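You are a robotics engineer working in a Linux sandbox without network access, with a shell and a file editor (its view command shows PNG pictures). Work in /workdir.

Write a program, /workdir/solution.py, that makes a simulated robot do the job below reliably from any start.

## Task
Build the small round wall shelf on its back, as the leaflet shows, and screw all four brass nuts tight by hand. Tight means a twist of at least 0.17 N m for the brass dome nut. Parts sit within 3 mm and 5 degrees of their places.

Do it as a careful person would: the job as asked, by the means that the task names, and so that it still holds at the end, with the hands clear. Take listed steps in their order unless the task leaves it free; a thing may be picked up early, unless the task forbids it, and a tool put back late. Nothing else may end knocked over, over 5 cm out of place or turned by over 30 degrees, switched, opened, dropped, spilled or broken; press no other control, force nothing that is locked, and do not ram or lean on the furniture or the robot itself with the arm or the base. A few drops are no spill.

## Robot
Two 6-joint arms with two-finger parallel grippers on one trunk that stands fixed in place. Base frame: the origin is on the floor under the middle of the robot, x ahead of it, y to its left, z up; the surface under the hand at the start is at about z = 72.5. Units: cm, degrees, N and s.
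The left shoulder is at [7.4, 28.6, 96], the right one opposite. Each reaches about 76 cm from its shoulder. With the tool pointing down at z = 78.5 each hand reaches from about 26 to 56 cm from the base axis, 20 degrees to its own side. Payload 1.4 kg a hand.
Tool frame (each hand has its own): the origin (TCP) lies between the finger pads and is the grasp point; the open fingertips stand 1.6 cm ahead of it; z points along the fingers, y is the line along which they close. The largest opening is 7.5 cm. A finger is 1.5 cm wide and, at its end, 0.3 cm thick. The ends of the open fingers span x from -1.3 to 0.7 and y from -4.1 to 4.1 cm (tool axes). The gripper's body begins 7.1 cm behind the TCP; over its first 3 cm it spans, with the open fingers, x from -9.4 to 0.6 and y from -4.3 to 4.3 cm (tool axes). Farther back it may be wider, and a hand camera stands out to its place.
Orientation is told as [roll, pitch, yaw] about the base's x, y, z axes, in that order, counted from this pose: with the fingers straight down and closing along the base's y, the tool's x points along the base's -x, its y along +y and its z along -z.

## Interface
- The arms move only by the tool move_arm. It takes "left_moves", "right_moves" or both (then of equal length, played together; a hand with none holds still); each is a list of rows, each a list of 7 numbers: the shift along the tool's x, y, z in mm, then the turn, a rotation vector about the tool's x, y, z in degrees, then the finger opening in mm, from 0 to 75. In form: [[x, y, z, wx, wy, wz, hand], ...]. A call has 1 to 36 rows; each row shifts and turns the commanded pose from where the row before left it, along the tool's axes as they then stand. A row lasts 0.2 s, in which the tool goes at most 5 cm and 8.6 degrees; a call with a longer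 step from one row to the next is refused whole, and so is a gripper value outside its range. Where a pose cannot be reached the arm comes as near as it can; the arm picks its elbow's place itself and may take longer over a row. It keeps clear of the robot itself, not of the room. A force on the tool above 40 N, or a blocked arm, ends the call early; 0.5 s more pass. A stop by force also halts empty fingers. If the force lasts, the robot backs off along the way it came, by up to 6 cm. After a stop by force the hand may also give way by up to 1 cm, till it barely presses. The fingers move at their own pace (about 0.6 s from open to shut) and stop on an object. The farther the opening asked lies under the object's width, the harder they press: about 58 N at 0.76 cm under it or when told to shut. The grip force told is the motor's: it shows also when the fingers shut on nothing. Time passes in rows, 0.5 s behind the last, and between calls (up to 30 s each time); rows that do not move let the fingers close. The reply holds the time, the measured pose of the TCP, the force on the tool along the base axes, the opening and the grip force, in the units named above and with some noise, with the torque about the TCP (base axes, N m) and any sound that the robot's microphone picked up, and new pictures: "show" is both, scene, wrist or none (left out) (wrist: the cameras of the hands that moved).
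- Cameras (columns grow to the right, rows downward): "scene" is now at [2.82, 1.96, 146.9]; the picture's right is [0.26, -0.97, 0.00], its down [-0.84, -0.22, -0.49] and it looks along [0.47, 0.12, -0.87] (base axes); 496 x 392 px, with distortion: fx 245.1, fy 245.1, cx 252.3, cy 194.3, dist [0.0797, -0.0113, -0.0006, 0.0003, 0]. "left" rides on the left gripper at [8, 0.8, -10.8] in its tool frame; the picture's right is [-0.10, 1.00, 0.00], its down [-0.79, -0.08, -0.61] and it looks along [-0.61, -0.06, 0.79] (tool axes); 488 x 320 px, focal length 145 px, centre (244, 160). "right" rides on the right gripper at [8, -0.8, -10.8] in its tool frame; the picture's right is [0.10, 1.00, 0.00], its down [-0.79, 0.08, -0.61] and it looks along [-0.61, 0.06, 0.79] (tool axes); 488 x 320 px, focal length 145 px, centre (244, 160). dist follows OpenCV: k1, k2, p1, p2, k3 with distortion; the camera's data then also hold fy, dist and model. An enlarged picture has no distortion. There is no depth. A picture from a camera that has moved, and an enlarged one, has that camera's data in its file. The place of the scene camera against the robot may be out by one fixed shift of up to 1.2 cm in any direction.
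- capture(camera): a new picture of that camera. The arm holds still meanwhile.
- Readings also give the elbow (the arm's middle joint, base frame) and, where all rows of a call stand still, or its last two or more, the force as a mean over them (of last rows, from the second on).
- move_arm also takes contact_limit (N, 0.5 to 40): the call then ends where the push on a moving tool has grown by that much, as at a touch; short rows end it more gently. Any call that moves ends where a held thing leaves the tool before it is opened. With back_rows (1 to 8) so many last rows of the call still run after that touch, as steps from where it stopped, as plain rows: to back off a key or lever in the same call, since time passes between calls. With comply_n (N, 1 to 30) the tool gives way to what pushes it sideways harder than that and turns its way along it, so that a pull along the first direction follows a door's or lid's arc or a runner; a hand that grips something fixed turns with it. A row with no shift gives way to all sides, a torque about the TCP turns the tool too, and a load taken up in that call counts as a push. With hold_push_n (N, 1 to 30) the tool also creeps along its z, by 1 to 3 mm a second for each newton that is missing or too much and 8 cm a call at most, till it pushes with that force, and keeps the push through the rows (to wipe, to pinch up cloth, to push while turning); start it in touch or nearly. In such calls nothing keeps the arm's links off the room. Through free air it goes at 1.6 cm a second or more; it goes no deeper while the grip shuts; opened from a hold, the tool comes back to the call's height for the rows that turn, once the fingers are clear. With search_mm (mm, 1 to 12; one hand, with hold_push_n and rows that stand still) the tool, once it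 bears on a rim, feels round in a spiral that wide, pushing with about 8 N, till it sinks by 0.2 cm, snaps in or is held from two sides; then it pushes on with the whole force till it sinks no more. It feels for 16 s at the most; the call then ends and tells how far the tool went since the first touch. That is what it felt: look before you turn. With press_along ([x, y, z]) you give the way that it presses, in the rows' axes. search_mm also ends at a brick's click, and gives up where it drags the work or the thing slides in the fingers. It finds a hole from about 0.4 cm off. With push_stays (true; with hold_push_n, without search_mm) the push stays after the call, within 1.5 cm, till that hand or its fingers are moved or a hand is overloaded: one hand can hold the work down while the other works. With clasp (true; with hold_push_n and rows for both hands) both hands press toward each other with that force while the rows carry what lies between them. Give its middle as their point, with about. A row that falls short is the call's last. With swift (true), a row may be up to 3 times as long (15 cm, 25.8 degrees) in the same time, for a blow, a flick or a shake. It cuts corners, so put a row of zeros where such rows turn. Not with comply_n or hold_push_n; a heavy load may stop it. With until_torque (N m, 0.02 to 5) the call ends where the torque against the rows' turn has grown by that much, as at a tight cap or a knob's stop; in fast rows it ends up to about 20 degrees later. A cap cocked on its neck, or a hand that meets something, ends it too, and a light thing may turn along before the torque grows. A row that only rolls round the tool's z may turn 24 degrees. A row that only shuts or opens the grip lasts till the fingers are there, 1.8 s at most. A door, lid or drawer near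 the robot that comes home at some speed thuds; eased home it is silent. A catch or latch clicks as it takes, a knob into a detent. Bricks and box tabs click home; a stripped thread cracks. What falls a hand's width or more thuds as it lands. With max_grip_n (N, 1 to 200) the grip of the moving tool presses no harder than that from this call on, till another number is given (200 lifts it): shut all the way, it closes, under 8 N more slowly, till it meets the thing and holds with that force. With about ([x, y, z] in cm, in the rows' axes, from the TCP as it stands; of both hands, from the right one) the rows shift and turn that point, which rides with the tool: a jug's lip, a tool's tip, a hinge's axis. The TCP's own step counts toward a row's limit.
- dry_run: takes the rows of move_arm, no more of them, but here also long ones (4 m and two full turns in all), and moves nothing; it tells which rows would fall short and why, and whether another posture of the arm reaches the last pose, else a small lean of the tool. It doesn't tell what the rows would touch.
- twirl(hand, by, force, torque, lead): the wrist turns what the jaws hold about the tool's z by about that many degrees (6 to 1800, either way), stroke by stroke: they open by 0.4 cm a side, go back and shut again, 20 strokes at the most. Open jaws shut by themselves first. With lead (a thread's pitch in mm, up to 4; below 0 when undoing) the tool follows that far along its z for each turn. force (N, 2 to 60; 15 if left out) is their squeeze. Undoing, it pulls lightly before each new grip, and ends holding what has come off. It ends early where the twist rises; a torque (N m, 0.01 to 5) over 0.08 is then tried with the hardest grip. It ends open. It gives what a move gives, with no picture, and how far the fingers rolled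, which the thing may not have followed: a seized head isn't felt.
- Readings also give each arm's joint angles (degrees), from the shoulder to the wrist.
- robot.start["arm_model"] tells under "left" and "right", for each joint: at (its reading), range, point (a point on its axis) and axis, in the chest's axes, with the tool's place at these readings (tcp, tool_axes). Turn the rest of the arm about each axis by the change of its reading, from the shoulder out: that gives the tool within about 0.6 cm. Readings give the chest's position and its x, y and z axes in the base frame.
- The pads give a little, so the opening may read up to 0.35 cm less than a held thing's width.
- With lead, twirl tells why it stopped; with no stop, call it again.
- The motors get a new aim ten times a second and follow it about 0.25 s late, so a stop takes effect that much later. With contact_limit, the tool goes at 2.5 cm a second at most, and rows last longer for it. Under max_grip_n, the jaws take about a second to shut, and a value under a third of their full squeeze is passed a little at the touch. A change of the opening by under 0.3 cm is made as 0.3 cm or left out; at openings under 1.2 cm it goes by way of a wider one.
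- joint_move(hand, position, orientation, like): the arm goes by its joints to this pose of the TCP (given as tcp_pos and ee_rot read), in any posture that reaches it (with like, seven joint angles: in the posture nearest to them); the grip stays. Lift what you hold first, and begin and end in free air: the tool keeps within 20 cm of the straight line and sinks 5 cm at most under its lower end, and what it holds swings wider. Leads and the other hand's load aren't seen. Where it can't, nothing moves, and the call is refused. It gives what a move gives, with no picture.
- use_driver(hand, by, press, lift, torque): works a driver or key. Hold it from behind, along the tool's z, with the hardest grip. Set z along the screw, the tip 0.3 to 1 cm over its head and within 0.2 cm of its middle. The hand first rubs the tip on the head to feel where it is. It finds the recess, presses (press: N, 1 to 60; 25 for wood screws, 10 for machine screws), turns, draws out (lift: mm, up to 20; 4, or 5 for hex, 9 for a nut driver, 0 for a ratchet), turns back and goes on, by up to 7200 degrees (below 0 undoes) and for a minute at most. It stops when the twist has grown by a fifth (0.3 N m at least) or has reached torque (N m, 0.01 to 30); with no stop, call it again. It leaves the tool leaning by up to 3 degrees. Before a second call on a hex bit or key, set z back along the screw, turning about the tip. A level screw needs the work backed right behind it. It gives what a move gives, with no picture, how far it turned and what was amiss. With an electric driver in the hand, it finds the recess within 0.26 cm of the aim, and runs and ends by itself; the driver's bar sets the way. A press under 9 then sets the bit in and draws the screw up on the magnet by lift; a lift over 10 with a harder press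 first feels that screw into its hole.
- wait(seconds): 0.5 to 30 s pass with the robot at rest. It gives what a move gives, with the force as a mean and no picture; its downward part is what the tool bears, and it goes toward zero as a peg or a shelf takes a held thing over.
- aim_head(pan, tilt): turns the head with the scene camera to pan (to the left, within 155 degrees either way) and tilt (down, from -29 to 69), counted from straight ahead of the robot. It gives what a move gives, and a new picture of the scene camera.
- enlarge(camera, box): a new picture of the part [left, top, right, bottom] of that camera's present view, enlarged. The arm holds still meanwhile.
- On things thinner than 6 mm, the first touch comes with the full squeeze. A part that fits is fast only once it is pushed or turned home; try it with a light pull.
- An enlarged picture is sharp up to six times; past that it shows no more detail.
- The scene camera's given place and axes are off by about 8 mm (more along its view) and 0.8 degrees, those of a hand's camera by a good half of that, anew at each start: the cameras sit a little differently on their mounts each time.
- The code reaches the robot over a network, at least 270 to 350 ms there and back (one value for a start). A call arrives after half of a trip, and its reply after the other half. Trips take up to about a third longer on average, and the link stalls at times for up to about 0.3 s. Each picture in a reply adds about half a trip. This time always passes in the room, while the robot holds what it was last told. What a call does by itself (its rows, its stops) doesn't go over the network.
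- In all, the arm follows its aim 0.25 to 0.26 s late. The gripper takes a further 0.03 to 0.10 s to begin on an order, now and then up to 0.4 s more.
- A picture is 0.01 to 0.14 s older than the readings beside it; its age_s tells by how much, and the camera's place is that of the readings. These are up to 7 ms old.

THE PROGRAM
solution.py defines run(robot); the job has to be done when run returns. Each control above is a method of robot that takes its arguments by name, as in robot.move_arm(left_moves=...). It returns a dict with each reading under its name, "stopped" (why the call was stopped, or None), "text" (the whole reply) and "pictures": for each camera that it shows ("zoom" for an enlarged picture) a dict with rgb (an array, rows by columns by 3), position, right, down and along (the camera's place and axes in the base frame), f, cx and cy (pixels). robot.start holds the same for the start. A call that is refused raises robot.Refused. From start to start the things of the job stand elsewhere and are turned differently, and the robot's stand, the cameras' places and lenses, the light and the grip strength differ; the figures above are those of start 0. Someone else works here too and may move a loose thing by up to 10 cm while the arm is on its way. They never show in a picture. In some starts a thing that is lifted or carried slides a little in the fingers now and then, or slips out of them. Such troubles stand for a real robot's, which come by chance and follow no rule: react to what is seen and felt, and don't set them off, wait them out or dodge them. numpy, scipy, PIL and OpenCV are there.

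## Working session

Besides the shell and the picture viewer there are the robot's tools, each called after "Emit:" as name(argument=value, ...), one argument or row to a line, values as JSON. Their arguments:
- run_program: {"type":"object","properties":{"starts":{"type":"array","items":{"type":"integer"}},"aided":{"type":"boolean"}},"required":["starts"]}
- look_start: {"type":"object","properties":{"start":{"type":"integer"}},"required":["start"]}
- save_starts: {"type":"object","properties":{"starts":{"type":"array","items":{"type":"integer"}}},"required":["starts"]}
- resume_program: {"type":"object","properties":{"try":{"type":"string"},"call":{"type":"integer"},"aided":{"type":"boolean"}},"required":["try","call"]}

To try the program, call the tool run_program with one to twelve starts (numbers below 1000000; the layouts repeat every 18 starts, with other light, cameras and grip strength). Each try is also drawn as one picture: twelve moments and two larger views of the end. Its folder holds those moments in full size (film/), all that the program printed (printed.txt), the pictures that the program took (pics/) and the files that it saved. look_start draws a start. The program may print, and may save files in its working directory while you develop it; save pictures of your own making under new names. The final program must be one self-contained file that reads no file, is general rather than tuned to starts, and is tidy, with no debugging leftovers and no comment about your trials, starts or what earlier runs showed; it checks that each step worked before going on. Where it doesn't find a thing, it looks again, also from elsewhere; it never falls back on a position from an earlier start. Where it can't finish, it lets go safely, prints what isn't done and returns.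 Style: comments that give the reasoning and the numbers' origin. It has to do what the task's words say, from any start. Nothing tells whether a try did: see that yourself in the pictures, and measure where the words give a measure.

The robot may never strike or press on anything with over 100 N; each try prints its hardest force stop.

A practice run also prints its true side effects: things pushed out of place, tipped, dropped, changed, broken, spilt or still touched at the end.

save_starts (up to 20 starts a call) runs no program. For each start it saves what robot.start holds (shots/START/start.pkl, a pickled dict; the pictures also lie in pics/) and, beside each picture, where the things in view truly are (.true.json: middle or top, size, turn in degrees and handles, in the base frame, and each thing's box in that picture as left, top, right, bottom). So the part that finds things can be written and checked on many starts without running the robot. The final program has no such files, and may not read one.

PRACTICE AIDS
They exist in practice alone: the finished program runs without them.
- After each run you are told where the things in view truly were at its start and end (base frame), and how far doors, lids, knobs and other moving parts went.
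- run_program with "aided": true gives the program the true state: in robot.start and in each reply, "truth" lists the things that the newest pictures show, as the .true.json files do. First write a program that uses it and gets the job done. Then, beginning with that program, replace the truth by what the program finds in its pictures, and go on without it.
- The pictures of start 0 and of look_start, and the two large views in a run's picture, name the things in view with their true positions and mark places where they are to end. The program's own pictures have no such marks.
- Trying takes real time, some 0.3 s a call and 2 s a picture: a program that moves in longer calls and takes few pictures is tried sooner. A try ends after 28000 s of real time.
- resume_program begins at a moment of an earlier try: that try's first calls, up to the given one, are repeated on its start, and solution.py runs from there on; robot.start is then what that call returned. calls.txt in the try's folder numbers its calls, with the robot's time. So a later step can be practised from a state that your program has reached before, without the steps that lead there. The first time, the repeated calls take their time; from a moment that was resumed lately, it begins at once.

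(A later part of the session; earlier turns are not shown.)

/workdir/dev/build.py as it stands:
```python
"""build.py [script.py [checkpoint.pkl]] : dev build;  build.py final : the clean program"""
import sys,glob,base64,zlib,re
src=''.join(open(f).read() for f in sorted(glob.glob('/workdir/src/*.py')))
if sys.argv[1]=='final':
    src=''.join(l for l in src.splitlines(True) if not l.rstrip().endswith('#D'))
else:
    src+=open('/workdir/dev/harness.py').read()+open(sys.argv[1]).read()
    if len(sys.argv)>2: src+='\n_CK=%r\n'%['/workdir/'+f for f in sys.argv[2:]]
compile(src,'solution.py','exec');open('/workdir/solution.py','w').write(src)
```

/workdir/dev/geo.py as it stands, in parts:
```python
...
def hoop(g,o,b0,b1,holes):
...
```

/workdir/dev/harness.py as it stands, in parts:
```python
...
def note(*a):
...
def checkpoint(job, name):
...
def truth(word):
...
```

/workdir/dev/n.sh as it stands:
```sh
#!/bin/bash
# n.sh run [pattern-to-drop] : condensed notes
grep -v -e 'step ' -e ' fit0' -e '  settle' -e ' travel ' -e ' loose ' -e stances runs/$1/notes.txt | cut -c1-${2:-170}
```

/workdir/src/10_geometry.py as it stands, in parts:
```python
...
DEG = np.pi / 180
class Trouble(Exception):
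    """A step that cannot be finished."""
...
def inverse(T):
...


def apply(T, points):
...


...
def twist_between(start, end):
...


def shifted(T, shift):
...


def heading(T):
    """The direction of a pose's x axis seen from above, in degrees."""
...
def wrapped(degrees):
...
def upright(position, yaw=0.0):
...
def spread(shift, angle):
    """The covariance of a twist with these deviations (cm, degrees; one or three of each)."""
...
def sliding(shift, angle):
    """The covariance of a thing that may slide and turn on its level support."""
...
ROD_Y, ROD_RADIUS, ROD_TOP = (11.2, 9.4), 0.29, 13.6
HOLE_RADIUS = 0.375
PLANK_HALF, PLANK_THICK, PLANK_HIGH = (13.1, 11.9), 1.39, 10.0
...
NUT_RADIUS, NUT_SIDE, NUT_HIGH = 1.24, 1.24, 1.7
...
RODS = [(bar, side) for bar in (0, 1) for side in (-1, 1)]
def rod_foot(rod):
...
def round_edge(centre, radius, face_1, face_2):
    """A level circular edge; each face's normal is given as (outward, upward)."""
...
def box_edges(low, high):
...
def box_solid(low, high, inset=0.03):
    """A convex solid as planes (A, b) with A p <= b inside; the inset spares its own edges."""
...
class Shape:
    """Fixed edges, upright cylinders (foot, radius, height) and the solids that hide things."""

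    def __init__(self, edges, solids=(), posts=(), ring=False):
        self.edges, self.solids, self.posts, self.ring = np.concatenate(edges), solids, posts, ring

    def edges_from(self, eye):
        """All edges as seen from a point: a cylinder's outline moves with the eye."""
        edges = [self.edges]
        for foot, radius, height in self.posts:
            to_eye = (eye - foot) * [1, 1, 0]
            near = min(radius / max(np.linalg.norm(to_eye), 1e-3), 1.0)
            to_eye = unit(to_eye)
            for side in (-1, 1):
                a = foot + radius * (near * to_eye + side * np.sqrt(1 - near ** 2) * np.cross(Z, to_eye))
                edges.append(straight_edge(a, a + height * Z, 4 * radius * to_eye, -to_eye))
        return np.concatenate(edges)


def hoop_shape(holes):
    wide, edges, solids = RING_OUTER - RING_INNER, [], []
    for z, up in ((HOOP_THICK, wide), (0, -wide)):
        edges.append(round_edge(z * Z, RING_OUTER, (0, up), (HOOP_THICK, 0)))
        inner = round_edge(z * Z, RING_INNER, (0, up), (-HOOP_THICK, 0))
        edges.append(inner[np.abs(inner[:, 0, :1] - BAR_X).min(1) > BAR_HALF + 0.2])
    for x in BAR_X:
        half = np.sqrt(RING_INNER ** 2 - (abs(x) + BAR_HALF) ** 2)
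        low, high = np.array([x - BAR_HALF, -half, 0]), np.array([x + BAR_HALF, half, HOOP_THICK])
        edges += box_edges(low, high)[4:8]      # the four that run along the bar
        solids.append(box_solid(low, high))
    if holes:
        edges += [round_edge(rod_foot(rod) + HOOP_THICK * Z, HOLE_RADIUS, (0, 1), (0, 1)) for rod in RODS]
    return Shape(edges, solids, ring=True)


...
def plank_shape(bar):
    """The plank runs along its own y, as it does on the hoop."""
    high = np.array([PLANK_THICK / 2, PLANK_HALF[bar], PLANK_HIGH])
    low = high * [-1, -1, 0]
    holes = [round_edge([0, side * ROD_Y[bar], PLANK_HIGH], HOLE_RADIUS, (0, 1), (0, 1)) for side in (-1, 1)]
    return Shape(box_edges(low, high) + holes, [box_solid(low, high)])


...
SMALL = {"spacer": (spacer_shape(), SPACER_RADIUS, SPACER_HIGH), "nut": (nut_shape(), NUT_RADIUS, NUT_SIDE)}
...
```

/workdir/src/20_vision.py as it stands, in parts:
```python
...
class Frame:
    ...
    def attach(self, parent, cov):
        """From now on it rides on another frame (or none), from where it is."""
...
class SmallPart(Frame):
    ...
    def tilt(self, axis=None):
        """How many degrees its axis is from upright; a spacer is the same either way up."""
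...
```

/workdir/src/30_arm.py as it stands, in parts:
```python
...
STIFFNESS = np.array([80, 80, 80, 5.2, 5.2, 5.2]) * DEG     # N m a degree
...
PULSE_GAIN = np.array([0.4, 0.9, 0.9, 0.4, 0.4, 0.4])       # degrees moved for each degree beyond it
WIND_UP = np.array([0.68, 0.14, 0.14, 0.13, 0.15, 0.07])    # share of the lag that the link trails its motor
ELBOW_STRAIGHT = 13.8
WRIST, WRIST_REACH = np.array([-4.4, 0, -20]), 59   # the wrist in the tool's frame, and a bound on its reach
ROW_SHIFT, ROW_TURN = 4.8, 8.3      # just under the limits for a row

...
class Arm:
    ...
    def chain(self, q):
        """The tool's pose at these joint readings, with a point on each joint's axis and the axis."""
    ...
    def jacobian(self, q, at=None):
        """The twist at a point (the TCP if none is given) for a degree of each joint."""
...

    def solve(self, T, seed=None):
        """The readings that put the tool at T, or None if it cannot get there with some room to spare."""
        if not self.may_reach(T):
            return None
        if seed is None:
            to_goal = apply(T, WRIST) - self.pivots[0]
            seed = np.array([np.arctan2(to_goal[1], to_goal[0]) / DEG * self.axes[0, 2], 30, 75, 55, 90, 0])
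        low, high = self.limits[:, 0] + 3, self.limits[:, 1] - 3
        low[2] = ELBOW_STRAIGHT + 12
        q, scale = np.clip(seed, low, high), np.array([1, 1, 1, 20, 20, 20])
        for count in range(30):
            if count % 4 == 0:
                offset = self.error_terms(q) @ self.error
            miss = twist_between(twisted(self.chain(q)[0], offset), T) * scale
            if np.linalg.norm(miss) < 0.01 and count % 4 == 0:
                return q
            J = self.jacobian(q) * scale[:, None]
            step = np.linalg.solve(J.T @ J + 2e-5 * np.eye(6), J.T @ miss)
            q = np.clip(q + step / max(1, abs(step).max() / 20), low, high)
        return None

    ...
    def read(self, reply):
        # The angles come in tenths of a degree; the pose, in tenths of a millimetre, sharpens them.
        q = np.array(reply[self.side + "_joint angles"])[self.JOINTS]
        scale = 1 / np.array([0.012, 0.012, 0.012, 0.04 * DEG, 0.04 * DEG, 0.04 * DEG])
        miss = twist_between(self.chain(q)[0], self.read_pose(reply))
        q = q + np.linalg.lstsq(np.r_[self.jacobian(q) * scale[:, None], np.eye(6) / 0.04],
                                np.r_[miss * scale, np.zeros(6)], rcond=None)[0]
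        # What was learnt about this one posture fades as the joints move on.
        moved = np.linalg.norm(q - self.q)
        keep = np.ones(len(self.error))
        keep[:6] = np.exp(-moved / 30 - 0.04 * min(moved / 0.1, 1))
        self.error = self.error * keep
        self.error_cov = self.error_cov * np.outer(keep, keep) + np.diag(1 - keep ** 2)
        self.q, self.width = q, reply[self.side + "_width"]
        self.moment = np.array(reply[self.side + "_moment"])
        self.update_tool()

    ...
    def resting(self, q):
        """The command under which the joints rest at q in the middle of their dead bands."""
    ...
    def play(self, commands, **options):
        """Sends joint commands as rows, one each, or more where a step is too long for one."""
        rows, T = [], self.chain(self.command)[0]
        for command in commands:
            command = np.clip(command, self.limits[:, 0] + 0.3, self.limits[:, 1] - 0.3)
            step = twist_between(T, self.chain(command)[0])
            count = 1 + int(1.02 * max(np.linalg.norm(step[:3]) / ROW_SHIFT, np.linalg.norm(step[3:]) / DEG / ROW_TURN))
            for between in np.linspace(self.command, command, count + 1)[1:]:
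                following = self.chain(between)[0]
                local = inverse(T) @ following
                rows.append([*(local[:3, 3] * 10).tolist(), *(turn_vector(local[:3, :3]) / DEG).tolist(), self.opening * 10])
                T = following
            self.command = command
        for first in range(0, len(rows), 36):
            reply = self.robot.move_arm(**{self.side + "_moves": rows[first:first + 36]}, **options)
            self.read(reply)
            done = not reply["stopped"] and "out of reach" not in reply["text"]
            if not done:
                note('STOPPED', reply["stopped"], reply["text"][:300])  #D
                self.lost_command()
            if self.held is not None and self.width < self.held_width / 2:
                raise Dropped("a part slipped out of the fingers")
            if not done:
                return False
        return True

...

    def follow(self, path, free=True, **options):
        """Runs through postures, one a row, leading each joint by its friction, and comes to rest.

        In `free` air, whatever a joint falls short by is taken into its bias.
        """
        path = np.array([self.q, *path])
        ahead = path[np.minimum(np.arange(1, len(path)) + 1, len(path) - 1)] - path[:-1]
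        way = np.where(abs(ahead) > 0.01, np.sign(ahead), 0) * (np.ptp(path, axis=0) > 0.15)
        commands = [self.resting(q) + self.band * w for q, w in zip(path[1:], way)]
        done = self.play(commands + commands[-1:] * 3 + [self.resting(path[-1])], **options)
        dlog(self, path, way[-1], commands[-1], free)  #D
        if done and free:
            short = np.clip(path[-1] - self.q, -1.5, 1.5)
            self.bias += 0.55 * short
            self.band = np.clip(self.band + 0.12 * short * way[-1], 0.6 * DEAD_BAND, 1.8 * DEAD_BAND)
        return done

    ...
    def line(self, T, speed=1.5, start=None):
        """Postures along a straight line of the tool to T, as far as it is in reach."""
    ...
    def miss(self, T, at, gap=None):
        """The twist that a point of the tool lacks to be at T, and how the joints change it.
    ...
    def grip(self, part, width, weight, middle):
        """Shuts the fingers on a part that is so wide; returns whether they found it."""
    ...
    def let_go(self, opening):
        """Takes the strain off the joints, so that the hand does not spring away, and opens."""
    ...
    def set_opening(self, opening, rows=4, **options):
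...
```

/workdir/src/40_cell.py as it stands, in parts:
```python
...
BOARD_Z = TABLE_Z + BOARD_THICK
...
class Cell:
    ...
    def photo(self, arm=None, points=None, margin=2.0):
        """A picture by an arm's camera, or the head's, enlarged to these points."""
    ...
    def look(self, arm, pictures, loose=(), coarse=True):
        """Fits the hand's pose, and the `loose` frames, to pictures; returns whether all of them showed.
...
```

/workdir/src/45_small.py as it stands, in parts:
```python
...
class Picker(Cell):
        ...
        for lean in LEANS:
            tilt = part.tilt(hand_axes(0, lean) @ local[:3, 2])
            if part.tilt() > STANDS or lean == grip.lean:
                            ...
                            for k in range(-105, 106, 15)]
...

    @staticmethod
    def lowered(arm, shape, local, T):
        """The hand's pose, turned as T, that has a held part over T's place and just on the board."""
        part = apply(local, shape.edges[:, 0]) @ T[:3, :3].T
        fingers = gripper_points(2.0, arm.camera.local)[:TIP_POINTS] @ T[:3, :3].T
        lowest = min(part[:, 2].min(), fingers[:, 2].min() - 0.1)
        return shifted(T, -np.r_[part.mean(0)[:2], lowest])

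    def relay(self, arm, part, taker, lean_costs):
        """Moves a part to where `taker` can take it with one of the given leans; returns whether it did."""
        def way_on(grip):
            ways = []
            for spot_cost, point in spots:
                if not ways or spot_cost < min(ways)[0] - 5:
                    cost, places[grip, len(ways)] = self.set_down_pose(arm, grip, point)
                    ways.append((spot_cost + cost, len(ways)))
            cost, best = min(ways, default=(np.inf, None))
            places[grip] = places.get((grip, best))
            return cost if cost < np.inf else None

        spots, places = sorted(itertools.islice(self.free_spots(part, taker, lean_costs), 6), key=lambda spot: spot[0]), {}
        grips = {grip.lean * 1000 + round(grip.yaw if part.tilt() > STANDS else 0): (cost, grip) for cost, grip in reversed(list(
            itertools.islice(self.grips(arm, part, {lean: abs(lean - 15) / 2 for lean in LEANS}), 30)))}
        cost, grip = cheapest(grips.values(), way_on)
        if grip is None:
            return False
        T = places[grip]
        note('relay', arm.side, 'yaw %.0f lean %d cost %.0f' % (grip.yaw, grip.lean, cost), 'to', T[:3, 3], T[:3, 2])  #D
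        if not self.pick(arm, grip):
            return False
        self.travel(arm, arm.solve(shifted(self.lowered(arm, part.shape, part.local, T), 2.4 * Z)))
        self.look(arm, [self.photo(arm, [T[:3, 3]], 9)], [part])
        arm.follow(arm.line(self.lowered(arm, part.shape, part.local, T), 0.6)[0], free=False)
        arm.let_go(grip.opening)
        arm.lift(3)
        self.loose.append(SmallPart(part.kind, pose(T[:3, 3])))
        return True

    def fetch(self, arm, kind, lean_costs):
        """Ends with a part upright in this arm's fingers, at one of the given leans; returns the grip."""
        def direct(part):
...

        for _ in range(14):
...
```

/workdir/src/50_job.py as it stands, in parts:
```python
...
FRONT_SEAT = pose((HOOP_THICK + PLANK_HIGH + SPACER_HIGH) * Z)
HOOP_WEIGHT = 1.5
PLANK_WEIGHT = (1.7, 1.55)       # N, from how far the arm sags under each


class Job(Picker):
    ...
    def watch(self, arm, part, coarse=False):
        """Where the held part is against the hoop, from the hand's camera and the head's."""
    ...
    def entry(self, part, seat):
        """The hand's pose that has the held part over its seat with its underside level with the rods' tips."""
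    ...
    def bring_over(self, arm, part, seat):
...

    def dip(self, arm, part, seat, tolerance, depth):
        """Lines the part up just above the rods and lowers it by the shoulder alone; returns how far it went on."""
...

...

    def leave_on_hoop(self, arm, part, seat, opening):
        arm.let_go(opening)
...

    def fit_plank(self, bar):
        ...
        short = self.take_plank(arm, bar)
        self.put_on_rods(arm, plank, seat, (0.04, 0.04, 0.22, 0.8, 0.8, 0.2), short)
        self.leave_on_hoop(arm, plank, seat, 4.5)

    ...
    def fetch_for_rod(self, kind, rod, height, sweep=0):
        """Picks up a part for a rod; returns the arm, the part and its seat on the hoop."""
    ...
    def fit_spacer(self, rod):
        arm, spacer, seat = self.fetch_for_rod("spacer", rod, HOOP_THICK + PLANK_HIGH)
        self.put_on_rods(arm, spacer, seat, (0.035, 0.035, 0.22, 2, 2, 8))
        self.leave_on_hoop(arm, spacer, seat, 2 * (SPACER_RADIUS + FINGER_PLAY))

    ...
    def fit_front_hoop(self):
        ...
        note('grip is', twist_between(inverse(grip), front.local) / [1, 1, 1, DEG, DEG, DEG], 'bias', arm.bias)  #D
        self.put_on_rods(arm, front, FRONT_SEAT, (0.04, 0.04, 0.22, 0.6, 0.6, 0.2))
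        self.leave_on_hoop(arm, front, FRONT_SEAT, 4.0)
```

```bash
cd /workdir; python3 - <<'E'
import re
def sub(f,a,b,n=1):
    s=open(f).read(); assert s.count(a)>=1,(f,a); open(f,'w').write(s.replace(a,b) if n==0 else s.replace(a,b,n))
g='src/10_geometry.py'
sub(g,'''    """Fixed edges, upright cylinders (foot, radius, height) and the solids that hide things."""

    def __init__(self, edges, solids=(), posts=(), ring=False):
        self.edges, self.solids, self.posts, self.ring = np.concatenate(edges), solids, posts, ring
''','''    """Fixed edges, the solids that hide things, upright cylinders (foot, radius, height) and the holes' mouths."""

    def __init__(self, edges, solids=(), posts=(), holes=((0, 0, 0),), ring=False):
        self.edges, self.solids, self.posts, self.holes, self.ring = np.concatenate(edges), solids, posts, holes, ring
''')
sub(g,"    return Shape(edges, solids, ring=True)","    return Shape(edges, solids, holes=[rod_foot(rod) for rod in RODS], ring=True)")
sub(g,'''    holes = [round_edge([0, side * ROD_Y[bar], PLANK_HIGH], HOLE_RADIUS, (0, 1), (0, 1)) for side in (-1, 1)]
    return Shape(box_edges(low, high) + holes, [box_solid(low, high)])''','''    holes = [side * ROD_Y[bar] * Y for side in (-1, 1)]
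    rims = [round_edge(hole + PLANK_HIGH * Z, HOLE_RADIUS, (0, 1), (0, 1)) for hole in holes]
    return Shape(box_edges(low, high) + rims, [box_solid(low, high)], holes=holes)''')
a='src/30_arm.py'
sub(a,'''WIND_UP = np.array([0.68, 0.14, 0.14, 0.13, 0.15, 0.07])    # share of the lag that the link trails its motor
''','')
sub(a,'''ELBOW_STRAIGHT = 13.8
''','''ELBOW_STRAIGHT = 13.8
CAMERA_ROOM = 8.3       # the robot will not bring a hand's camera within 7 cm of its upper arm's middle line
''')
sub(a,'''            if np.linalg.norm(miss) < 0.01 and count % 4 == 0:
                return q
''','''            if np.linalg.norm(miss) < 0.01 and count % 4 == 0:
                return q if self.camera_room(q) > CAMERA_ROOM else None
''')
sub(a,'''    def solve(self, T, seed=None):''','''    def camera_room(self, q):
        T, points, _ = self.chain(q)
        to_camera, upper_arm = apply(T, self.camera.local[:3, 3]) - points[1], points[2] - points[1]
        return np.linalg.norm(to_camera - upper_arm * np.clip(to_camera @ upper_arm / (upper_arm @ upper_arm), 0, 1))

    def solve(self, T, seed=None):''')
sub(a,'''    def follow(self, path, free=True, **options):
        """Runs through postures, one a row, leading each joint by its friction, and comes to rest.

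        In `free` air, whatever a joint falls short by is taken into its bias.
        """''','''    def follow(self, path, free=True, push=0.0, **options):
        """Runs through postures, one a row, leading each joint by its friction, and comes to rest.

        In `free` air, whatever a joint falls short by is taken into its bias.
        On the way the big joints `push` down with so many newtons.
        """''')
sub(a,'''        commands = [self.resting(q) + self.band * w for q, w in zip(path[1:], way)]
''','''        lead = -push * self.jacobian(self.q)[2] / DEG / 100 / STIFFNESS * [1, 1, 1, 0, 0, 0]
        commands = [self.resting(q) + self.band * w + lead for q, w in zip(path[1:], way)]
''')
j='src/50_job.py'
s=open(j).read()
i0=s.index('    def dip(self'); i1=s.index('    def leave_on_hoop')
new='''    @staticmethod
    def depths(part):
        """How far each of a part's holes has come down over its rod's tip."""
        return BOARD_Z + ROD_TOP - apply(part.T, part.shape.holes)[:, 2]

    def line_up(self, arm, part, seat, tolerance, level):
        """Sets the part a little above a depth on the rods, so that the shoulder alone will take it past."""
        def settle(tries):
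            return arm.settle(shifted(self.entry(part, seat), -level * Z), tolerance, part.local[:3, 3], 0.45, tries)

        for _ in range(5 if level == 0 else 2):
            settle(7 if level == 0 else 3)
            self.watch(arm, part)
            if settle(0) < 1.4:
                break
        note('pre', arm.miss(shifted(self.entry(part, seat), -level * Z), part.local[:3, 3], 0.45)[0] / [1, 1, 1, DEG, DEG, DEG], 'bias', arm.bias)  #D

    def lower(self, arm, part, seat, depth, enough, pushes, straight):
        """Lowers the part toward a depth with one push after another; returns whether it got far `enough`, and level."""
        for push in pushes:
            if straight:
                path = arm.line(shifted(self.entry(part, seat), -depth * Z), 0.7)[0]
                self.hoop.cov = self.hoop.cov + sliding(0.05, 0.2)
            else:
                step = (self.depths(part).mean() - depth) / arm.jacobian(arm.q, part.T[:3, 3])[2, 1] * np.eye(6)[1]
                path = [arm.q + step * k / 4 for k in range(1, 5)]
            before = arm.q  #D
            arm.follow(path, free=False, push=push)
            self.watch(arm, part, straight)
            depths = self.depths(part)
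            note('SLIDE' if straight else 'DIP', 'to %.1f push %.0f' % (depth, push), depths, 'rel', twist_between(self.entry(part, seat) @ part.local, part.T)[[0, 1, 3, 4, 5]] / [1, 1, DEG, DEG, DEG], 'lack', path[-1] - arm.q)  #D
            if np.ptp(depths) > COCKED:
                return False
            if depths.min() > enough:
                return True
        return False

    def put_on_rods(self, arm, part, seat, tolerance, pushes, short=0):
        """Threads the held part on to its rods and slides it to its seat, or to so far `short` of it."""
        self.bring_over(arm, part, seat)
        way = ROD_TOP - seat[2, 3] - short
        snag, snags = 0.0, 0        # the first thing to get past is the rods' tips
        while snags < 8:
            reached = self.depths(part).min()
            if snag is not None:
                self.line_up(arm, part, seat, tolerance, snag)
                went = self.lower(arm, part, seat, snag + 0.9, snag + 0.3, pushes, False)
            else:
                # Short steps till it is well on: there a hole that hangs up would let the part cock.
                depth = min(reached + (0.9 if reached < 2 else 4), way + 0.35)
                went = self.lower(arm, part, seat, depth, min(reached + 0.25, way - SEATED), pushes, True)
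            reached = self.depths(part).min()
            if reached > way - SEATED - 0.4 * short:
                return
            snag = None if went else max(0.0, reached) * (reached > 0.2)
            if not went:
                snags += 1
                note('SNAG', snag)  #D
                arm.follow(arm.line(shifted(self.entry(part, seat), (0.55 - snag) * Z), 0.4)[0], free=False)
                self.watch(arm, part, True)
        raise Trouble("it does not go on")

'''
s=s[:i0]+new+s[i1:]
s=s.replace("(0.04, 0.04, 0.22, 0.8, 0.8, 0.2), short)","(0.04, 0.04, 0.22, 0.8, 0.8, 0.2), (0, 2, 4), short)")
s=s.replace("(0.035, 0.035, 0.22, 2, 2, 8))","(0.035, 0.035, 0.22, 2, 2, 8), (0, 2, 4))")
s=s.replace("(0.04, 0.04, 0.22, 0.6, 0.6, 0.2))","(0.04, 0.04, 0.22, 0.6, 0.6, 0.2), (4, 8, 12, 16))")
s=s.replace("HOOP_WEIGHT = 1.5\n","HOOP_WEIGHT = 1.5\nCOCKED = 0.9        # one hole so much deeper than another is 2.5 degrees; at 4.5 a plank wedges\nSEATED = 0.15\n")
open(j,'w').write(s)
E
cat > dev/s2.py <<'E'
def upgrade(j):
    j.front.shape = hoop_shape(True)
    for b in (0, 1): j.planks[b].shape = plank_shape(b)
    for p in j.loose: p.shape = SMALL[p.kind][0]
def dev_run(robot, j):
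    j.fit_front_hoop(); checkpoint(j, 'front')
    arm, nut, seat = j.fetch_for_rod('nut', (1, -1), 12.64, 40); checkpoint(j, 'nut')
    j.bring_over(arm, nut, seat)
    j.line_up(arm, nut, seat, (0.035, 0.035, 0.22, 1.5, 1.5, 8), 0); j.seat = seat
    checkpoint(j, 'lined')
    j.lower(arm, nut, seat, 0.9, 0.3, (0, 2), False)
    checkpoint(j, 'dipped')
    note(truth('nut'))
E
python3 dev/build.py dev/s2.py runs/019_start16/ck0270.pkl
```

```text
(no output)
```

Emit:
resume_program(
  try="019_start16",
  call=270,
)

```text
start 16: the program ran to its end; ended at 566 s after 78 calls; force stops 0; side effects: hoop nut4 is still touched; picture: runs/023_start16/film.png
truly, at the start (base frame, cm): front hoop middle [35.5, 48.0, 75.6], turned -90.0 degrees; long drilled plank middle [35.5, -13.5, 78.4], turned -180.0 degrees; short drilled plank middle [35.5, -7.0, 78.4], turned -180.0 degrees; white spacer middle [35.9, -19.2, 73.9], turned 83.0 degrees; white spacer middle [22.3, -16.6, 73.9], turned -66.0 degrees; white spacer middle [43.8, -20.2, 73.9], turned -87.0 degrees; brass dome nut middle [17.7, -20.3, 73.9], turned -25.0 degrees; brass dome nut middle [32.0, -25.5, 74.2], turned 90.0 degrees; brass dome nut middle [39.0, -25.5, 74.2], turned 90.0 degrees; brass dome nut middle [45.6, -24.2, 74.2], turned 126.0 degrees; back hoop middle [35.5, 14.0, 80.2], turned -90.0 degrees; hoop shelf job board middle [35.5, 18.0, 74.0], turned -90.0 degrees; checked duster middle [66.5, -17.7, 74.6], its own corners [[64.1, -19.3, 72.6], [69.2, -9.0, 72.6], [69.1, -13.6, 76.9], [57.9, -28.7, 72.6]], 21% lying open
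truly, at the end (base frame, cm): front hoop middle [35.4, 14.0, 85.7], turned -90.0 degrees; long drilled plank middle [40.4, 13.9, 79.3], turned -90.0 degrees; short drilled plank middle [28.4, 14.1, 79.3], turned -90.0 degrees; white spacer middle [28.4, 23.4, 84.8], turned 140.0 degrees; white spacer middle [28.4, 4.6, 84.8], turned -78.0 degrees; white spacer middle [40.4, 2.8, 84.8], turned -59.0 degrees; brass dome nut middle [32.0, -25.5, 74.2], turned 90.0 degrees; brass dome nut middle [39.0, -25.5, 74.2], turned 90.0 degrees; brass dome nut middle [28.4, 4.6, 87.6], turned 172.0 degrees; back hoop middle [35.4, 14.0, 80.2], turned -90.0 degrees; hoop shelf job board middle [35.5, 18.0, 74.0], turned -90.0 degrees; orange t-shirt middle [66.8, 7.4, 75.7], its own corners (two of the hem, then the upper outer ends) [[58.9, 7.0, 72.6], [66.1, 7.8, 72.6], [71.7, -2.4, 72.6], [61.3, 15.1, 72.6]], the middle of its top edge [75.2, 5.2, 73.0], 21% lying open
```

```bash
cd /workdir; dev/n.sh 023_start16 210 | tail -32
```

```text
[270 439s 2] RESUMED 0.95
[270 439s 3] grip 20 0 [ 5.   -0.28  1.18] [-0.    0.17 -0.98] [ -16.87   37.72  110.84   29.06   99.85 -105.34]
[272 447s 8] grip 18 0 [ 5.   -0.28  1.18] [-0.    0.17 -0.98] [ -16.67   37.56  110.95   29.34  101.36 -103.92]
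[278 458s 17] width 1.47
[279 458s 18] grip is [-0.12 -0.   -0.11  0.26  0.07  0.02]
[282 462s 24] grip is [-0.1   0.01 -0.11  0.31 -0.05 -0.03] bias [-0.15 -0.64 -0.34  0.07  0.04 -0.08]
[293 481s 43] pre [-0.02 -0.04 -0.07  0.23  0.14 -0.1 ] bias [-0.02 -0.78 -0.01  0.08  0.19 -0.01]
[296 484s 50] DIP to 0.9 push 4 [0.3  0.28 0.23 0.22] rel [-0.04  0.09  0.05  0.29  0.09] lack [ 0.01  1.12 -0.03  0.   -0.05 -0.01]
[299 488s 59] DIP to 0.9 push 8 [1.15 0.71 0.75 0.38] rel [-0.03  0.09  1.16  1.7   0.02] lack [-0.12  0.04  0.16  0.29 -0.11  0.03]
[302 492s 68] SLIDE to 1.3 push 4 [0.91 0.73 0.85 0.69] rel [-0.02  0.04  0.48  0.23 -0.02] lack [ 0.08  0.32  0.54 -0.85  0.07  0.05]
[305 495s 77] SLIDE to 1.6 push 4 [1.58 1.59 1.64 1.65] rel [-0.03  0.01 -0.04 -0.29 -0.14] lack [ 0.01  0.05 -0.17  0.09  0.1   0.05]
[308 499s 86] SLIDE to 2.1 push 4 [1.6  1.61 1.68 1.69] rel [-0.02  0.02 -0.03 -0.38 -0.11] lack [-0.02  0.7   0.01 -0.41 -0.13  0.03]
[311 502s 96] SLIDE to 2.1 push 8 [1.61 1.62 1.63 1.64] rel [-0.03  0.02 -0.02 -0.08 -0.19] lack [-0.31  0.65  0.02 -0.35 -0.14 -0.01]
[314 506s 107] SLIDE to 2.1 push 12 [1.67 1.69 1.65 1.67] rel [-0.03  0.01 -0.03  0.1  -0.16] lack [-0.11  0.52  0.08 -0.49 -0.17  0.11]
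[316 510s 115] CHECKPOINT front
[320 522s 122] identify nut 0.94 tilt 0 [ 45.29 -24.2   74.02] [0. 0. 1.]
[320 522s 122] direct right yaw 8 lean 20 cost 0
[329 538s 140] width 2.26
[330 538s 141] in hand [ 0.13 -0.01  1.34] height 0.03 tilt 0.5
[331 541s 143] CHECKPOINT nut
[342 558s 161] pre [-0.03  0.02  0.01 -0.65  0.99 -0.05] bias [ 0.04 -0.13 -0.08 -0.04  0.34 -0.22]
[342 558s 161] CHECKPOINT lined
[345 562s 168] DIP to 0.9 push 0 [0.1] rel [-0.   -0.05  0.43 -0.97  0.09] lack [-0.03  1.09 -0.04  0.02  0.03  0.05]
[348 565s 178] DIP to 0.9 push 2 [0.31] rel [ 0.08  0.05  0.2  -0.92  0.1 ] lack [-0.04  0.77  0.06  0.25  0.   -0.02]
[348 565s 178] CHECKPOINT dipped
[348 565s 178] []
```

```bash
cd /workdir; cat > dev/s2.py <<'E'
def dev_run(robot, j):
    arm, nut, seat = j.right, j.right.held, j.seat
    local, yaw0, rod = nut.local, heading(seat), (1, -1)
    def hand(yaw, depth): return j.hoop.T @ upright(rod_foot(rod) + (ROD_TOP - depth) * Z, yaw0 + yaw) @ inverse(local)
    def arc(a, b, depth, step=7.5):
        q, path = arm.q, []
        for yaw in np.linspace(a, b, int(abs(a - b) / step) + 2)[1:]:
            q = arm.solve(hand(yaw, depth), q); path.append(q)
        return path
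    def tr(tag, pic=True):
        r = robot.last
        if pic: j.watch(arm, nut)
        near = [t for t in truth('nut') if t[0][2] > 80]
        note(tag, near, 'depth', j.depths(nut), 'tilt %.1f' % nut.tilt(), 'handyaw %.1f' % wrapped(heading(arm.tool.T @ local) - heading(j.hoop.T) - yaw0), 'F', r['right_wrist_force'], r['right_moment'], 'w', r['right_width'], r['right_gripper_force'], r.get('sound'), 'off', twist_between(hand(0, 0) @ local, arm.tool.T @ local)[:3])
    j.lower(arm, nut, seat, 0.7, 0.2, (0, 2), False); tr('dipped')
    at, depth = 0, 0.3
    for k in range(16):
        ok = arm.follow(arc(at, -65, depth + 0.05), free=False, push=2 if k < 3 else 0, until_torque=0.25); tr('turned %d %s' % (k, ok))
        if not ok: break
        depth = max(depth, j.depths(nut)[0])
        arm.let_go(3.5); nut.cov = spread(0.1, 3)
        arm.follow(arc(-65, 65, depth - 0.1, 8)); at = 65
        if k < 3: tr('back')
        arm.settle(hand(65, depth - 0.1), (0.15, 0.15, 0.15, 2, 2, 4), local[:3, 3], tries=2)
        arm.grip(nut, 2 * NUT_RADIUS, 0, np.zeros(3))
    checkpoint(j, 'end')
E
python3 dev/build.py dev/s2.py runs/023_start16/ck0342.pkl; grep -c . runs/023_start16/calls.txt; tail -8 runs/023_start16/calls.txt | cut -c1-150
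```

```text
348
341 558.2 s enlarge
342 558.6 s enlarge
343 561.6 s move_arm
344 561.9 s enlarge
345 562.4 s enlarge
346 565.4 s move_arm
347 565.6 s enlarge
348 566.1 s enlarge
```

Emit:
resume_program(
  try="023_start16",
  call=342,
  aided=true,
)

```text
start 16: the program ran to its end; ended at 870 s after 127 calls; force stops 0; side effects: hoop nut4 is still touched; picture: runs/024_start16/film.png
truly, at the start (base frame, cm): front hoop middle [35.5, 48.0, 75.6], turned -90.0 degrees; long drilled plank middle [35.5, -13.5, 78.4], turned -180.0 degrees; short drilled plank middle [35.5, -7.0, 78.4], turned -180.0 degrees; white spacer middle [35.9, -19.2, 73.9], turned 83.0 degrees; white spacer middle [22.3, -16.6, 73.9], turned -66.0 degrees; white spacer middle [43.8, -20.2, 73.9], turned -87.0 degrees; brass dome nut middle [17.7, -20.3, 73.9], turned -25.0 degrees; brass dome nut middle [32.0, -25.5, 74.2], turned 90.0 degrees; brass dome nut middle [39.0, -25.5, 74.2], turned 90.0 degrees; brass dome nut middle [45.6, -24.2, 74.2], turned 126.0 degrees; back hoop middle [35.5, 14.0, 80.2], turned -90.0 degrees; hoop shelf job board middle [35.5, 18.0, 74.0], turned -90.0 degrees; checked duster middle [66.5, -17.7, 74.6], its own corners [[64.1, -19.3, 72.6], [69.2, -9.0, 72.6], [69.1, -13.6, 76.9], [57.9, -28.7, 72.6]], 21% lying open
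truly, at the end (base frame, cm): front hoop middle [35.3, 14.0, 85.7], turned -90.0 degrees; long drilled plank middle [40.3, 13.9, 79.3], turned -90.0 degrees; short drilled plank middle [28.3, 14.0, 79.3], turned -90.0 degrees; white spacer middle [28.4, 23.4, 84.8], turned 140.0 degrees; white spacer middle [28.4, 4.6, 84.8], turned -78.0 degrees; white spacer middle [40.3, 2.7, 84.8], turned -59.0 degrees; brass dome nut middle [32.0, -25.5, 74.2], turned 90.0 degrees; brass dome nut middle [39.0, -25.5, 74.2], turned 90.0 degrees; brass dome nut middle [28.3, 4.6, 87.0], turned -65.0 degrees; back hoop middle [35.3, 14.0, 80.2], turned -90.0 degrees; hoop shelf job board middle [35.5, 18.0, 74.0], turned -90.0 degrees; orange t-shirt middle [66.8, 7.4, 75.7], its own corners (two of the hem, then the upper outer ends) [[58.9, 7.0, 72.6], [66.1, 7.8, 72.6], [71.7, -2.4, 72.6], [61.3, 15.1, 72.6]], the middle of its top edge [75.2, 5.2, 73.0], 21% lying open
```

```bash
cd /workdir; dev/n.sh 024_start16 260 | grep -v ' width ' | tail -32
```

```text
[342 559s 138] RESUMED 0.90
[345 561s 144] DIP to 0.7 push 0 [0.09] rel [-0.01 -0.05  0.42 -0.99  0.08] lack [-0.07  0.82 -0.03  0.01  0.03  0.03]
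[348 565s 154] DIP to 0.7 push 2 [0.3] rel [ 0.06  0.05  0.17 -0.96  0.07] lack [-0.07  0.5   0.04  0.24 -0.13 -0.08]
[350 565s 158] dipped [([28.4, 4.6, 87.6], 172.0, 0)] depth [0.29] tilt 0.9 handyaw 0.1 F [2.2, 2.0, 1.2] [-0.02, 0.02, 0.02] w 2.26 53.2 None off [ 0.05  0.03 -0.38]
[353 573s 175] turned 0 True [([28.4, 4.6, 87.6], 107.0, 0)] depth [0.31] tilt 0.8 handyaw -64.6 F [0.4, -0.1, -1.3] [-0.19, 0.11, 0.01] w 2.26 53.0 None off [ 0.05 -0.02 -0.41]
[358 582s 184] back [([28.4, 4.6, 87.6], 107.0, 0)] depth [0.3] tilt 0.9 handyaw 65.3 F [1.0, 2.0, 0.0] [-0.05, 0.06, 0.02] w 3.55 0.1 None off [-0.07 -0.01 -0.14]
[362 591s 204] turned 1 True [([28.4, 4.6, 87.6], -27.0, 0)] depth [0.27] tilt 1.0 handyaw -64.7 F [0.5, 1.4, 0.8] [-0.12, 0.12, 0.08] w 2.24 53.3 None off [ 0.13 -0.02 -0.17]
[367 601s 214] back [([28.4, 4.6, 87.6], -27.0, 0)] depth [0.31] tilt 0.9 handyaw 65.1 F [-1.4, -0.4, -0.4] [-0.03, 0.02, -0.04] w 3.54 0.2 None off [ 0.03  0.01 -0.23]
[371 610s 234] turned 2 True [([28.4, 4.6, 87.5], -161.0, 0)] depth [0.27] tilt 1.0 handyaw -64.4 F [0.2, -0.9, 0.4] [-0.03, -0.02, 0.04] w 2.24 52.6 None off [ 0.09 -0.01 -0.24]
[376 620s 245] back [([28.4, 4.6, 87.5], -161.0, 0)] depth [0.42] tilt 1.6 handyaw 64.9 F [1.2, 3.0, 0.0] [-0.07, 0.03, -0.01] w 3.54 0.0 None off [ 0.03  0.04 -0.21]
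[380 630s 267] turned 3 True [([28.4, 4.6, 87.5], 65.0, 0)] depth [0.42] tilt 1.2 handyaw -64.6 F [-1.9, -3.1, -0.2] [0.01, 0.01, 0.08] w 2.26 53.5 None off [ 0.12 -0.01 -0.22]
[387 649s 299] turned 4 True [([28.4, 4.6, 87.4], -66.0, 0)] depth [0.38] tilt 1.0 handyaw -64.8 F [0.0, 2.2, 2.1] [-0.14, 0.1, 0.03] w 2.3 53.4 None off [ 0.12 -0.02 -0.34]
[394 668s 330] turned 5 True [([28.4, 4.6, 87.4], 163.0, 0)] depth [0.49] tilt 0.7 handyaw -64.3 F [1.5, 2.8, 2.3] [-0.28, 0.18, 0.07] w 2.34 53.0 None off [ 0.1  -0.01 -0.23]
[401 688s 363] turned 6 True [([28.4, 4.6, 87.4], 33.0, 0)] depth [0.51] tilt 0.4 handyaw -64.8 F [1.7, 2.2, 2.3] [-0.08, 0.07, 0.04] w 2.37 52.8 None off [ 0.24 -0.03 -0.37]
[408 709s 396] turned 7 True [([28.3, 4.6, 87.3], -96.0, 0)] depth [0.5] tilt 0.6 handyaw -64.7 F [0.3, -1.4, -0.7] [-0.01, -0.03, 0.06] w 2.38 52.9 None off [ 0.04 -0.   -0.45]
[415 729s 429] turned 8 True [([28.3, 4.6, 87.3], 135.0, 0)] depth [0.6] tilt 0.9 handyaw -64.9 F [0.8, 2.4, 0.8] [0.2, 0.08, 0.03] w 2.37 52.6 None off [-0.04  0.01 -0.4 ]
[422 748s 462] turned 9 True [([28.3, 4.6, 87.3], 13.0, 0)] depth [0.61] tilt 1.0 handyaw -64.8 F [0.8, 2.7, 1.3] [-0.27, 0.02, -0.04] w 2.22 52.9 None off [ 0.34 -0.05 -0.37]
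[429 766s 496] turned 10 True [([28.3, 4.6, 87.2], -118.0, 0)] depth [0.64] tilt 1.0 handyaw -64.4 F [-0.3, -0.3, 0.2] [-0.21, 0.14, 0.0] w 2.22 52.9 None off [ 0.16 -0.02 -0.48]
[436 784s 533] turned 11 True [([28.3, 4.6, 87.2], 108.0, 0)] depth [0.72] tilt 0.6 handyaw -64.5 F [-1.0, -2.5, -0.3] [-0.14, 0.07, 0.03] w 2.24 52.7 None off [ 0.07 -0.   -0.54]
[443 802s 571] turned 12 True [([28.3, 4.6, 87.2], -27.0, 0)] depth [0.68] tilt 0.9 handyaw -64.9 F [-0.2, -1.8, 0.3] [0.25, -0.16, 0.04] w 2.24 52.5 None off [ 0.13 -0.01 -0.73]
[451 822s 609] turned 13 True [([28.3, 4.6, 87.1], -161.0, 0)] depth [0.81] tilt 1.0 handyaw -64.8 F [0.1, -0.5, 0.2] [-0.07, 0.07, 0.06] w 2.26 52.9 None off [ 0.21 -0.02 -0.51]
[458 841s 644] turned 14 True [([28.3, 4.6, 87.1], 66.0, 0)] depth [0.78] tilt 0.7 handyaw -64.8 F [0.8, 0.2, 0.6] [-0.11, 0.08, 0.02] w 2.27 52.9 None off [ 0.15 -0.01 -0.69]
[465 858s 679] turned 15 True [([28.3, 4.6, 87.0], -65.0, 0)] depth [0.84] tilt 0.8 handyaw -64.4 F [0.0, 0.9, 0.9] [-0.24, 0.08, 0.08] w 2.32 53.7 None off [ 0.15 -0.02 -0.76]
[469 870s 694] CHECKPOINT end
```

```bash
cd /workdir; python3 - <<'E'
def sub(f,a,b,n=1):
    s=open(f).read(); assert s.count(a)>=1,(f,a); open(f,'w').write(s.replace(a,b) if n==0 else s.replace(a,b,n))
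a='src/30_arm.py'
sub(a,'''        rows, T = [], self.chain(self.command)[0]
''','''        rows, T, stride = [], self.chain(self.command)[0], 3 if options.get("swift") else 1
''')
sub(a,'''            count = 1 + int(1.02 * max(np.linalg.norm(step[:3]) / ROW_SHIFT, np.linalg.norm(step[3:]) / DEG / ROW_TURN))
''','''            length = max(np.linalg.norm(step[:3]) / ROW_SHIFT, np.linalg.norm(step[3:]) / DEG / ROW_TURN)
            count = 1 + int(1.02 * length / stride)
''')
sub(a,'''        self.moment = np.array(reply[self.side + "_moment"])
''','''        self.force, self.moment = np.array(reply[self.side + "_wrist_force"]), np.array(reply[self.side + "_moment"])
''')
E
cat > dev/s2.py <<'E'
def dev_run(robot, j):
    arm, nut, seat = j.right, j.right.held, j.seat
    local, yaw0, rod = nut.local, heading(seat), (1, -1)
    def hand(yaw, depth): return j.hoop.T @ upright(rod_foot(rod) + (ROD_TOP - depth) * Z, yaw0 + yaw) @ inverse(local)
    def arc(a, b, depth, step=7.5):
        q, path = arm.q, []
        for yaw in np.linspace(a, b, int(abs(a - b) / step) + 2)[1:]:
            q = arm.solve(hand(yaw, depth), q); path.append(q)
        return path
    def now(): return wrapped(heading(arm.tool.T @ local) - heading(j.hoop.T) - yaw0)
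    def tr(tag, pic=True):
        r = robot.last
        if pic: j.photo(arm, [nut.centre], 4)
        near = [t[0][2:] + [t[1]] for t in truth('nut') if t[0][2] > 80]
        tau = arm.jacobian(arm.q).T @ np.r_[arm.force / 100, arm.moment] / DEG
        note(tag, near, 'yaw %.1f' % now(), 'Mz', r['right_moment'][2], 'tau', tau, 'lag', (arm.command - arm.q)[3:], 'w', r['right_width'], [l for l in r['text'].split('\n') if 'sound' in l or 'heard' in l or 'micro' in l], 'off', twist_between(hand(0, 0) @ local, arm.tool.T @ local)[:3])
    j.lower(arm, nut, seat, 0.7, 0.2, (0, 2), False)
    at, turned, S = 0, 0, 85
    for k in range(20):
        depth = 0.25 + turned / 3600
        if turned < 1500: ok = arm.follow(arc(at, -S, depth - 0.1 * (k > 0), 17), free=False, push=2 if k < 3 else 0, swift=True)
        else: ok = arm.follow(arc(at, -S, depth - 0.1), free=False, until_torque=0.12)
        turned += at - now(); tr('turned %d %s' % (turned, ok), k % 3 == 0 or turned > 1500)
        if not ok: break
        arm.held = arm.load = None; nut.attach(None, spread(0.01, 1))
        arm.set_opening(4.2, 2)
        arm.follow(arc(-S, S, depth - 0.1, 17), swift=True); at = S
        tr('  back', False)
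        if k % 4 == 0: j.look(arm, [j.photo(arm, [nut.centre], 9)], [], coarse=False)
        arm.settle(hand(S, depth - 0.1), (0.25, 0.25, 0.2, 2, 2, 8), local[:3, 3], tries=2)
        arm.set_opening(0, 2)
    checkpoint(j, 'touch')
    a = now()
    if a < -20:
        arm.set_opening(4.2, 2); arm.follow(arc(a, 60, depth - 0.1, 17), swift=True); arm.set_opening(0, 2); a = now(); tr('regrip')
    for k in range(22):
        a -= 3 if k < 14 else 5
        q = arm.solve(hand(a, depth - 0.1), arm.q)
        ok = arm.play([arm.resting(q)] * 3); tr('cmd %.1f' % a)
        if not ok: break
    arm.let_go(4.2); tr('open')
E
python3 dev/build.py dev/s2.py runs/023_start16/ck0342.pkl
```

```text
(no output)
```

Emit:
resume_program(
  try="023_start16",
  call=342,
  aided=true,
)

```text
start 16: the program ran to its end; ended at 773 s after 112 calls; force stops 0; side effects: none; picture: runs/025_start16/film.png
truly, at the start (base frame, cm): front hoop middle [35.5, 48.0, 75.6], turned -90.0 degrees; long drilled plank middle [35.5, -13.5, 78.4], turned -180.0 degrees; short drilled plank middle [35.5, -7.0, 78.4], turned -180.0 degrees; white spacer middle [35.9, -19.2, 73.9], turned 83.0 degrees; white spacer middle [22.3, -16.6, 73.9], turned -66.0 degrees; white spacer middle [43.8, -20.2, 73.9], turned -87.0 degrees; brass dome nut middle [17.7, -20.3, 73.9], turned -25.0 degrees; brass dome nut middle [32.0, -25.5, 74.2], turned 90.0 degrees; brass dome nut middle [39.0, -25.5, 74.2], turned 90.0 degrees; brass dome nut middle [45.6, -24.2, 74.2], turned 126.0 degrees; back hoop middle [35.5, 14.0, 80.2], turned -90.0 degrees; hoop shelf job board middle [35.5, 18.0, 74.0], turned -90.0 degrees; checked duster middle [66.5, -17.7, 74.6], its own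 corners [[64.1, -19.3, 72.6], [69.2, -9.0, 72.6], [69.1, -13.6, 76.9], [57.9, -28.7, 72.6]], 21% lying open
truly, at the end (base frame, cm): front hoop middle [35.3, 13.9, 85.7], turned -90.0 degrees; long drilled plank middle [40.3, 13.8, 79.3], turned -90.0 degrees; short drilled plank middle [28.3, 14.0, 79.3], turned -90.0 degrees; white spacer middle [28.3, 23.3, 84.8], turned 139.0 degrees; white spacer middle [40.4, 25.1, 84.8], turned 13.0 degrees; white spacer middle [28.3, 4.5, 84.8], turned -78.0 degrees; white spacer middle [40.2, 2.7, 84.8], turned -59.0 degrees; brass dome nut middle [32.0, -25.5, 74.2], turned 90.0 degrees; brass dome nut middle [28.3, 4.5, 87.0], turned 149.0 degrees; back hoop middle [35.3, 13.9, 80.2], turned -90.0 degrees; hoop shelf job board middle [35.5, 18.0, 74.0], turned -90.0 degrees; orange t-shirt middle [66.8, 7.4, 75.7], its own corners (two of the hem, then the upper outer ends) [[58.9, 7.0, 72.6], [66.1, 7.8, 72.6], [71.7, -2.4, 72.6], [61.3, 15.1, 72.6]], the middle of its top edge [75.2, 5.2, 73.0], 21% lying open
```

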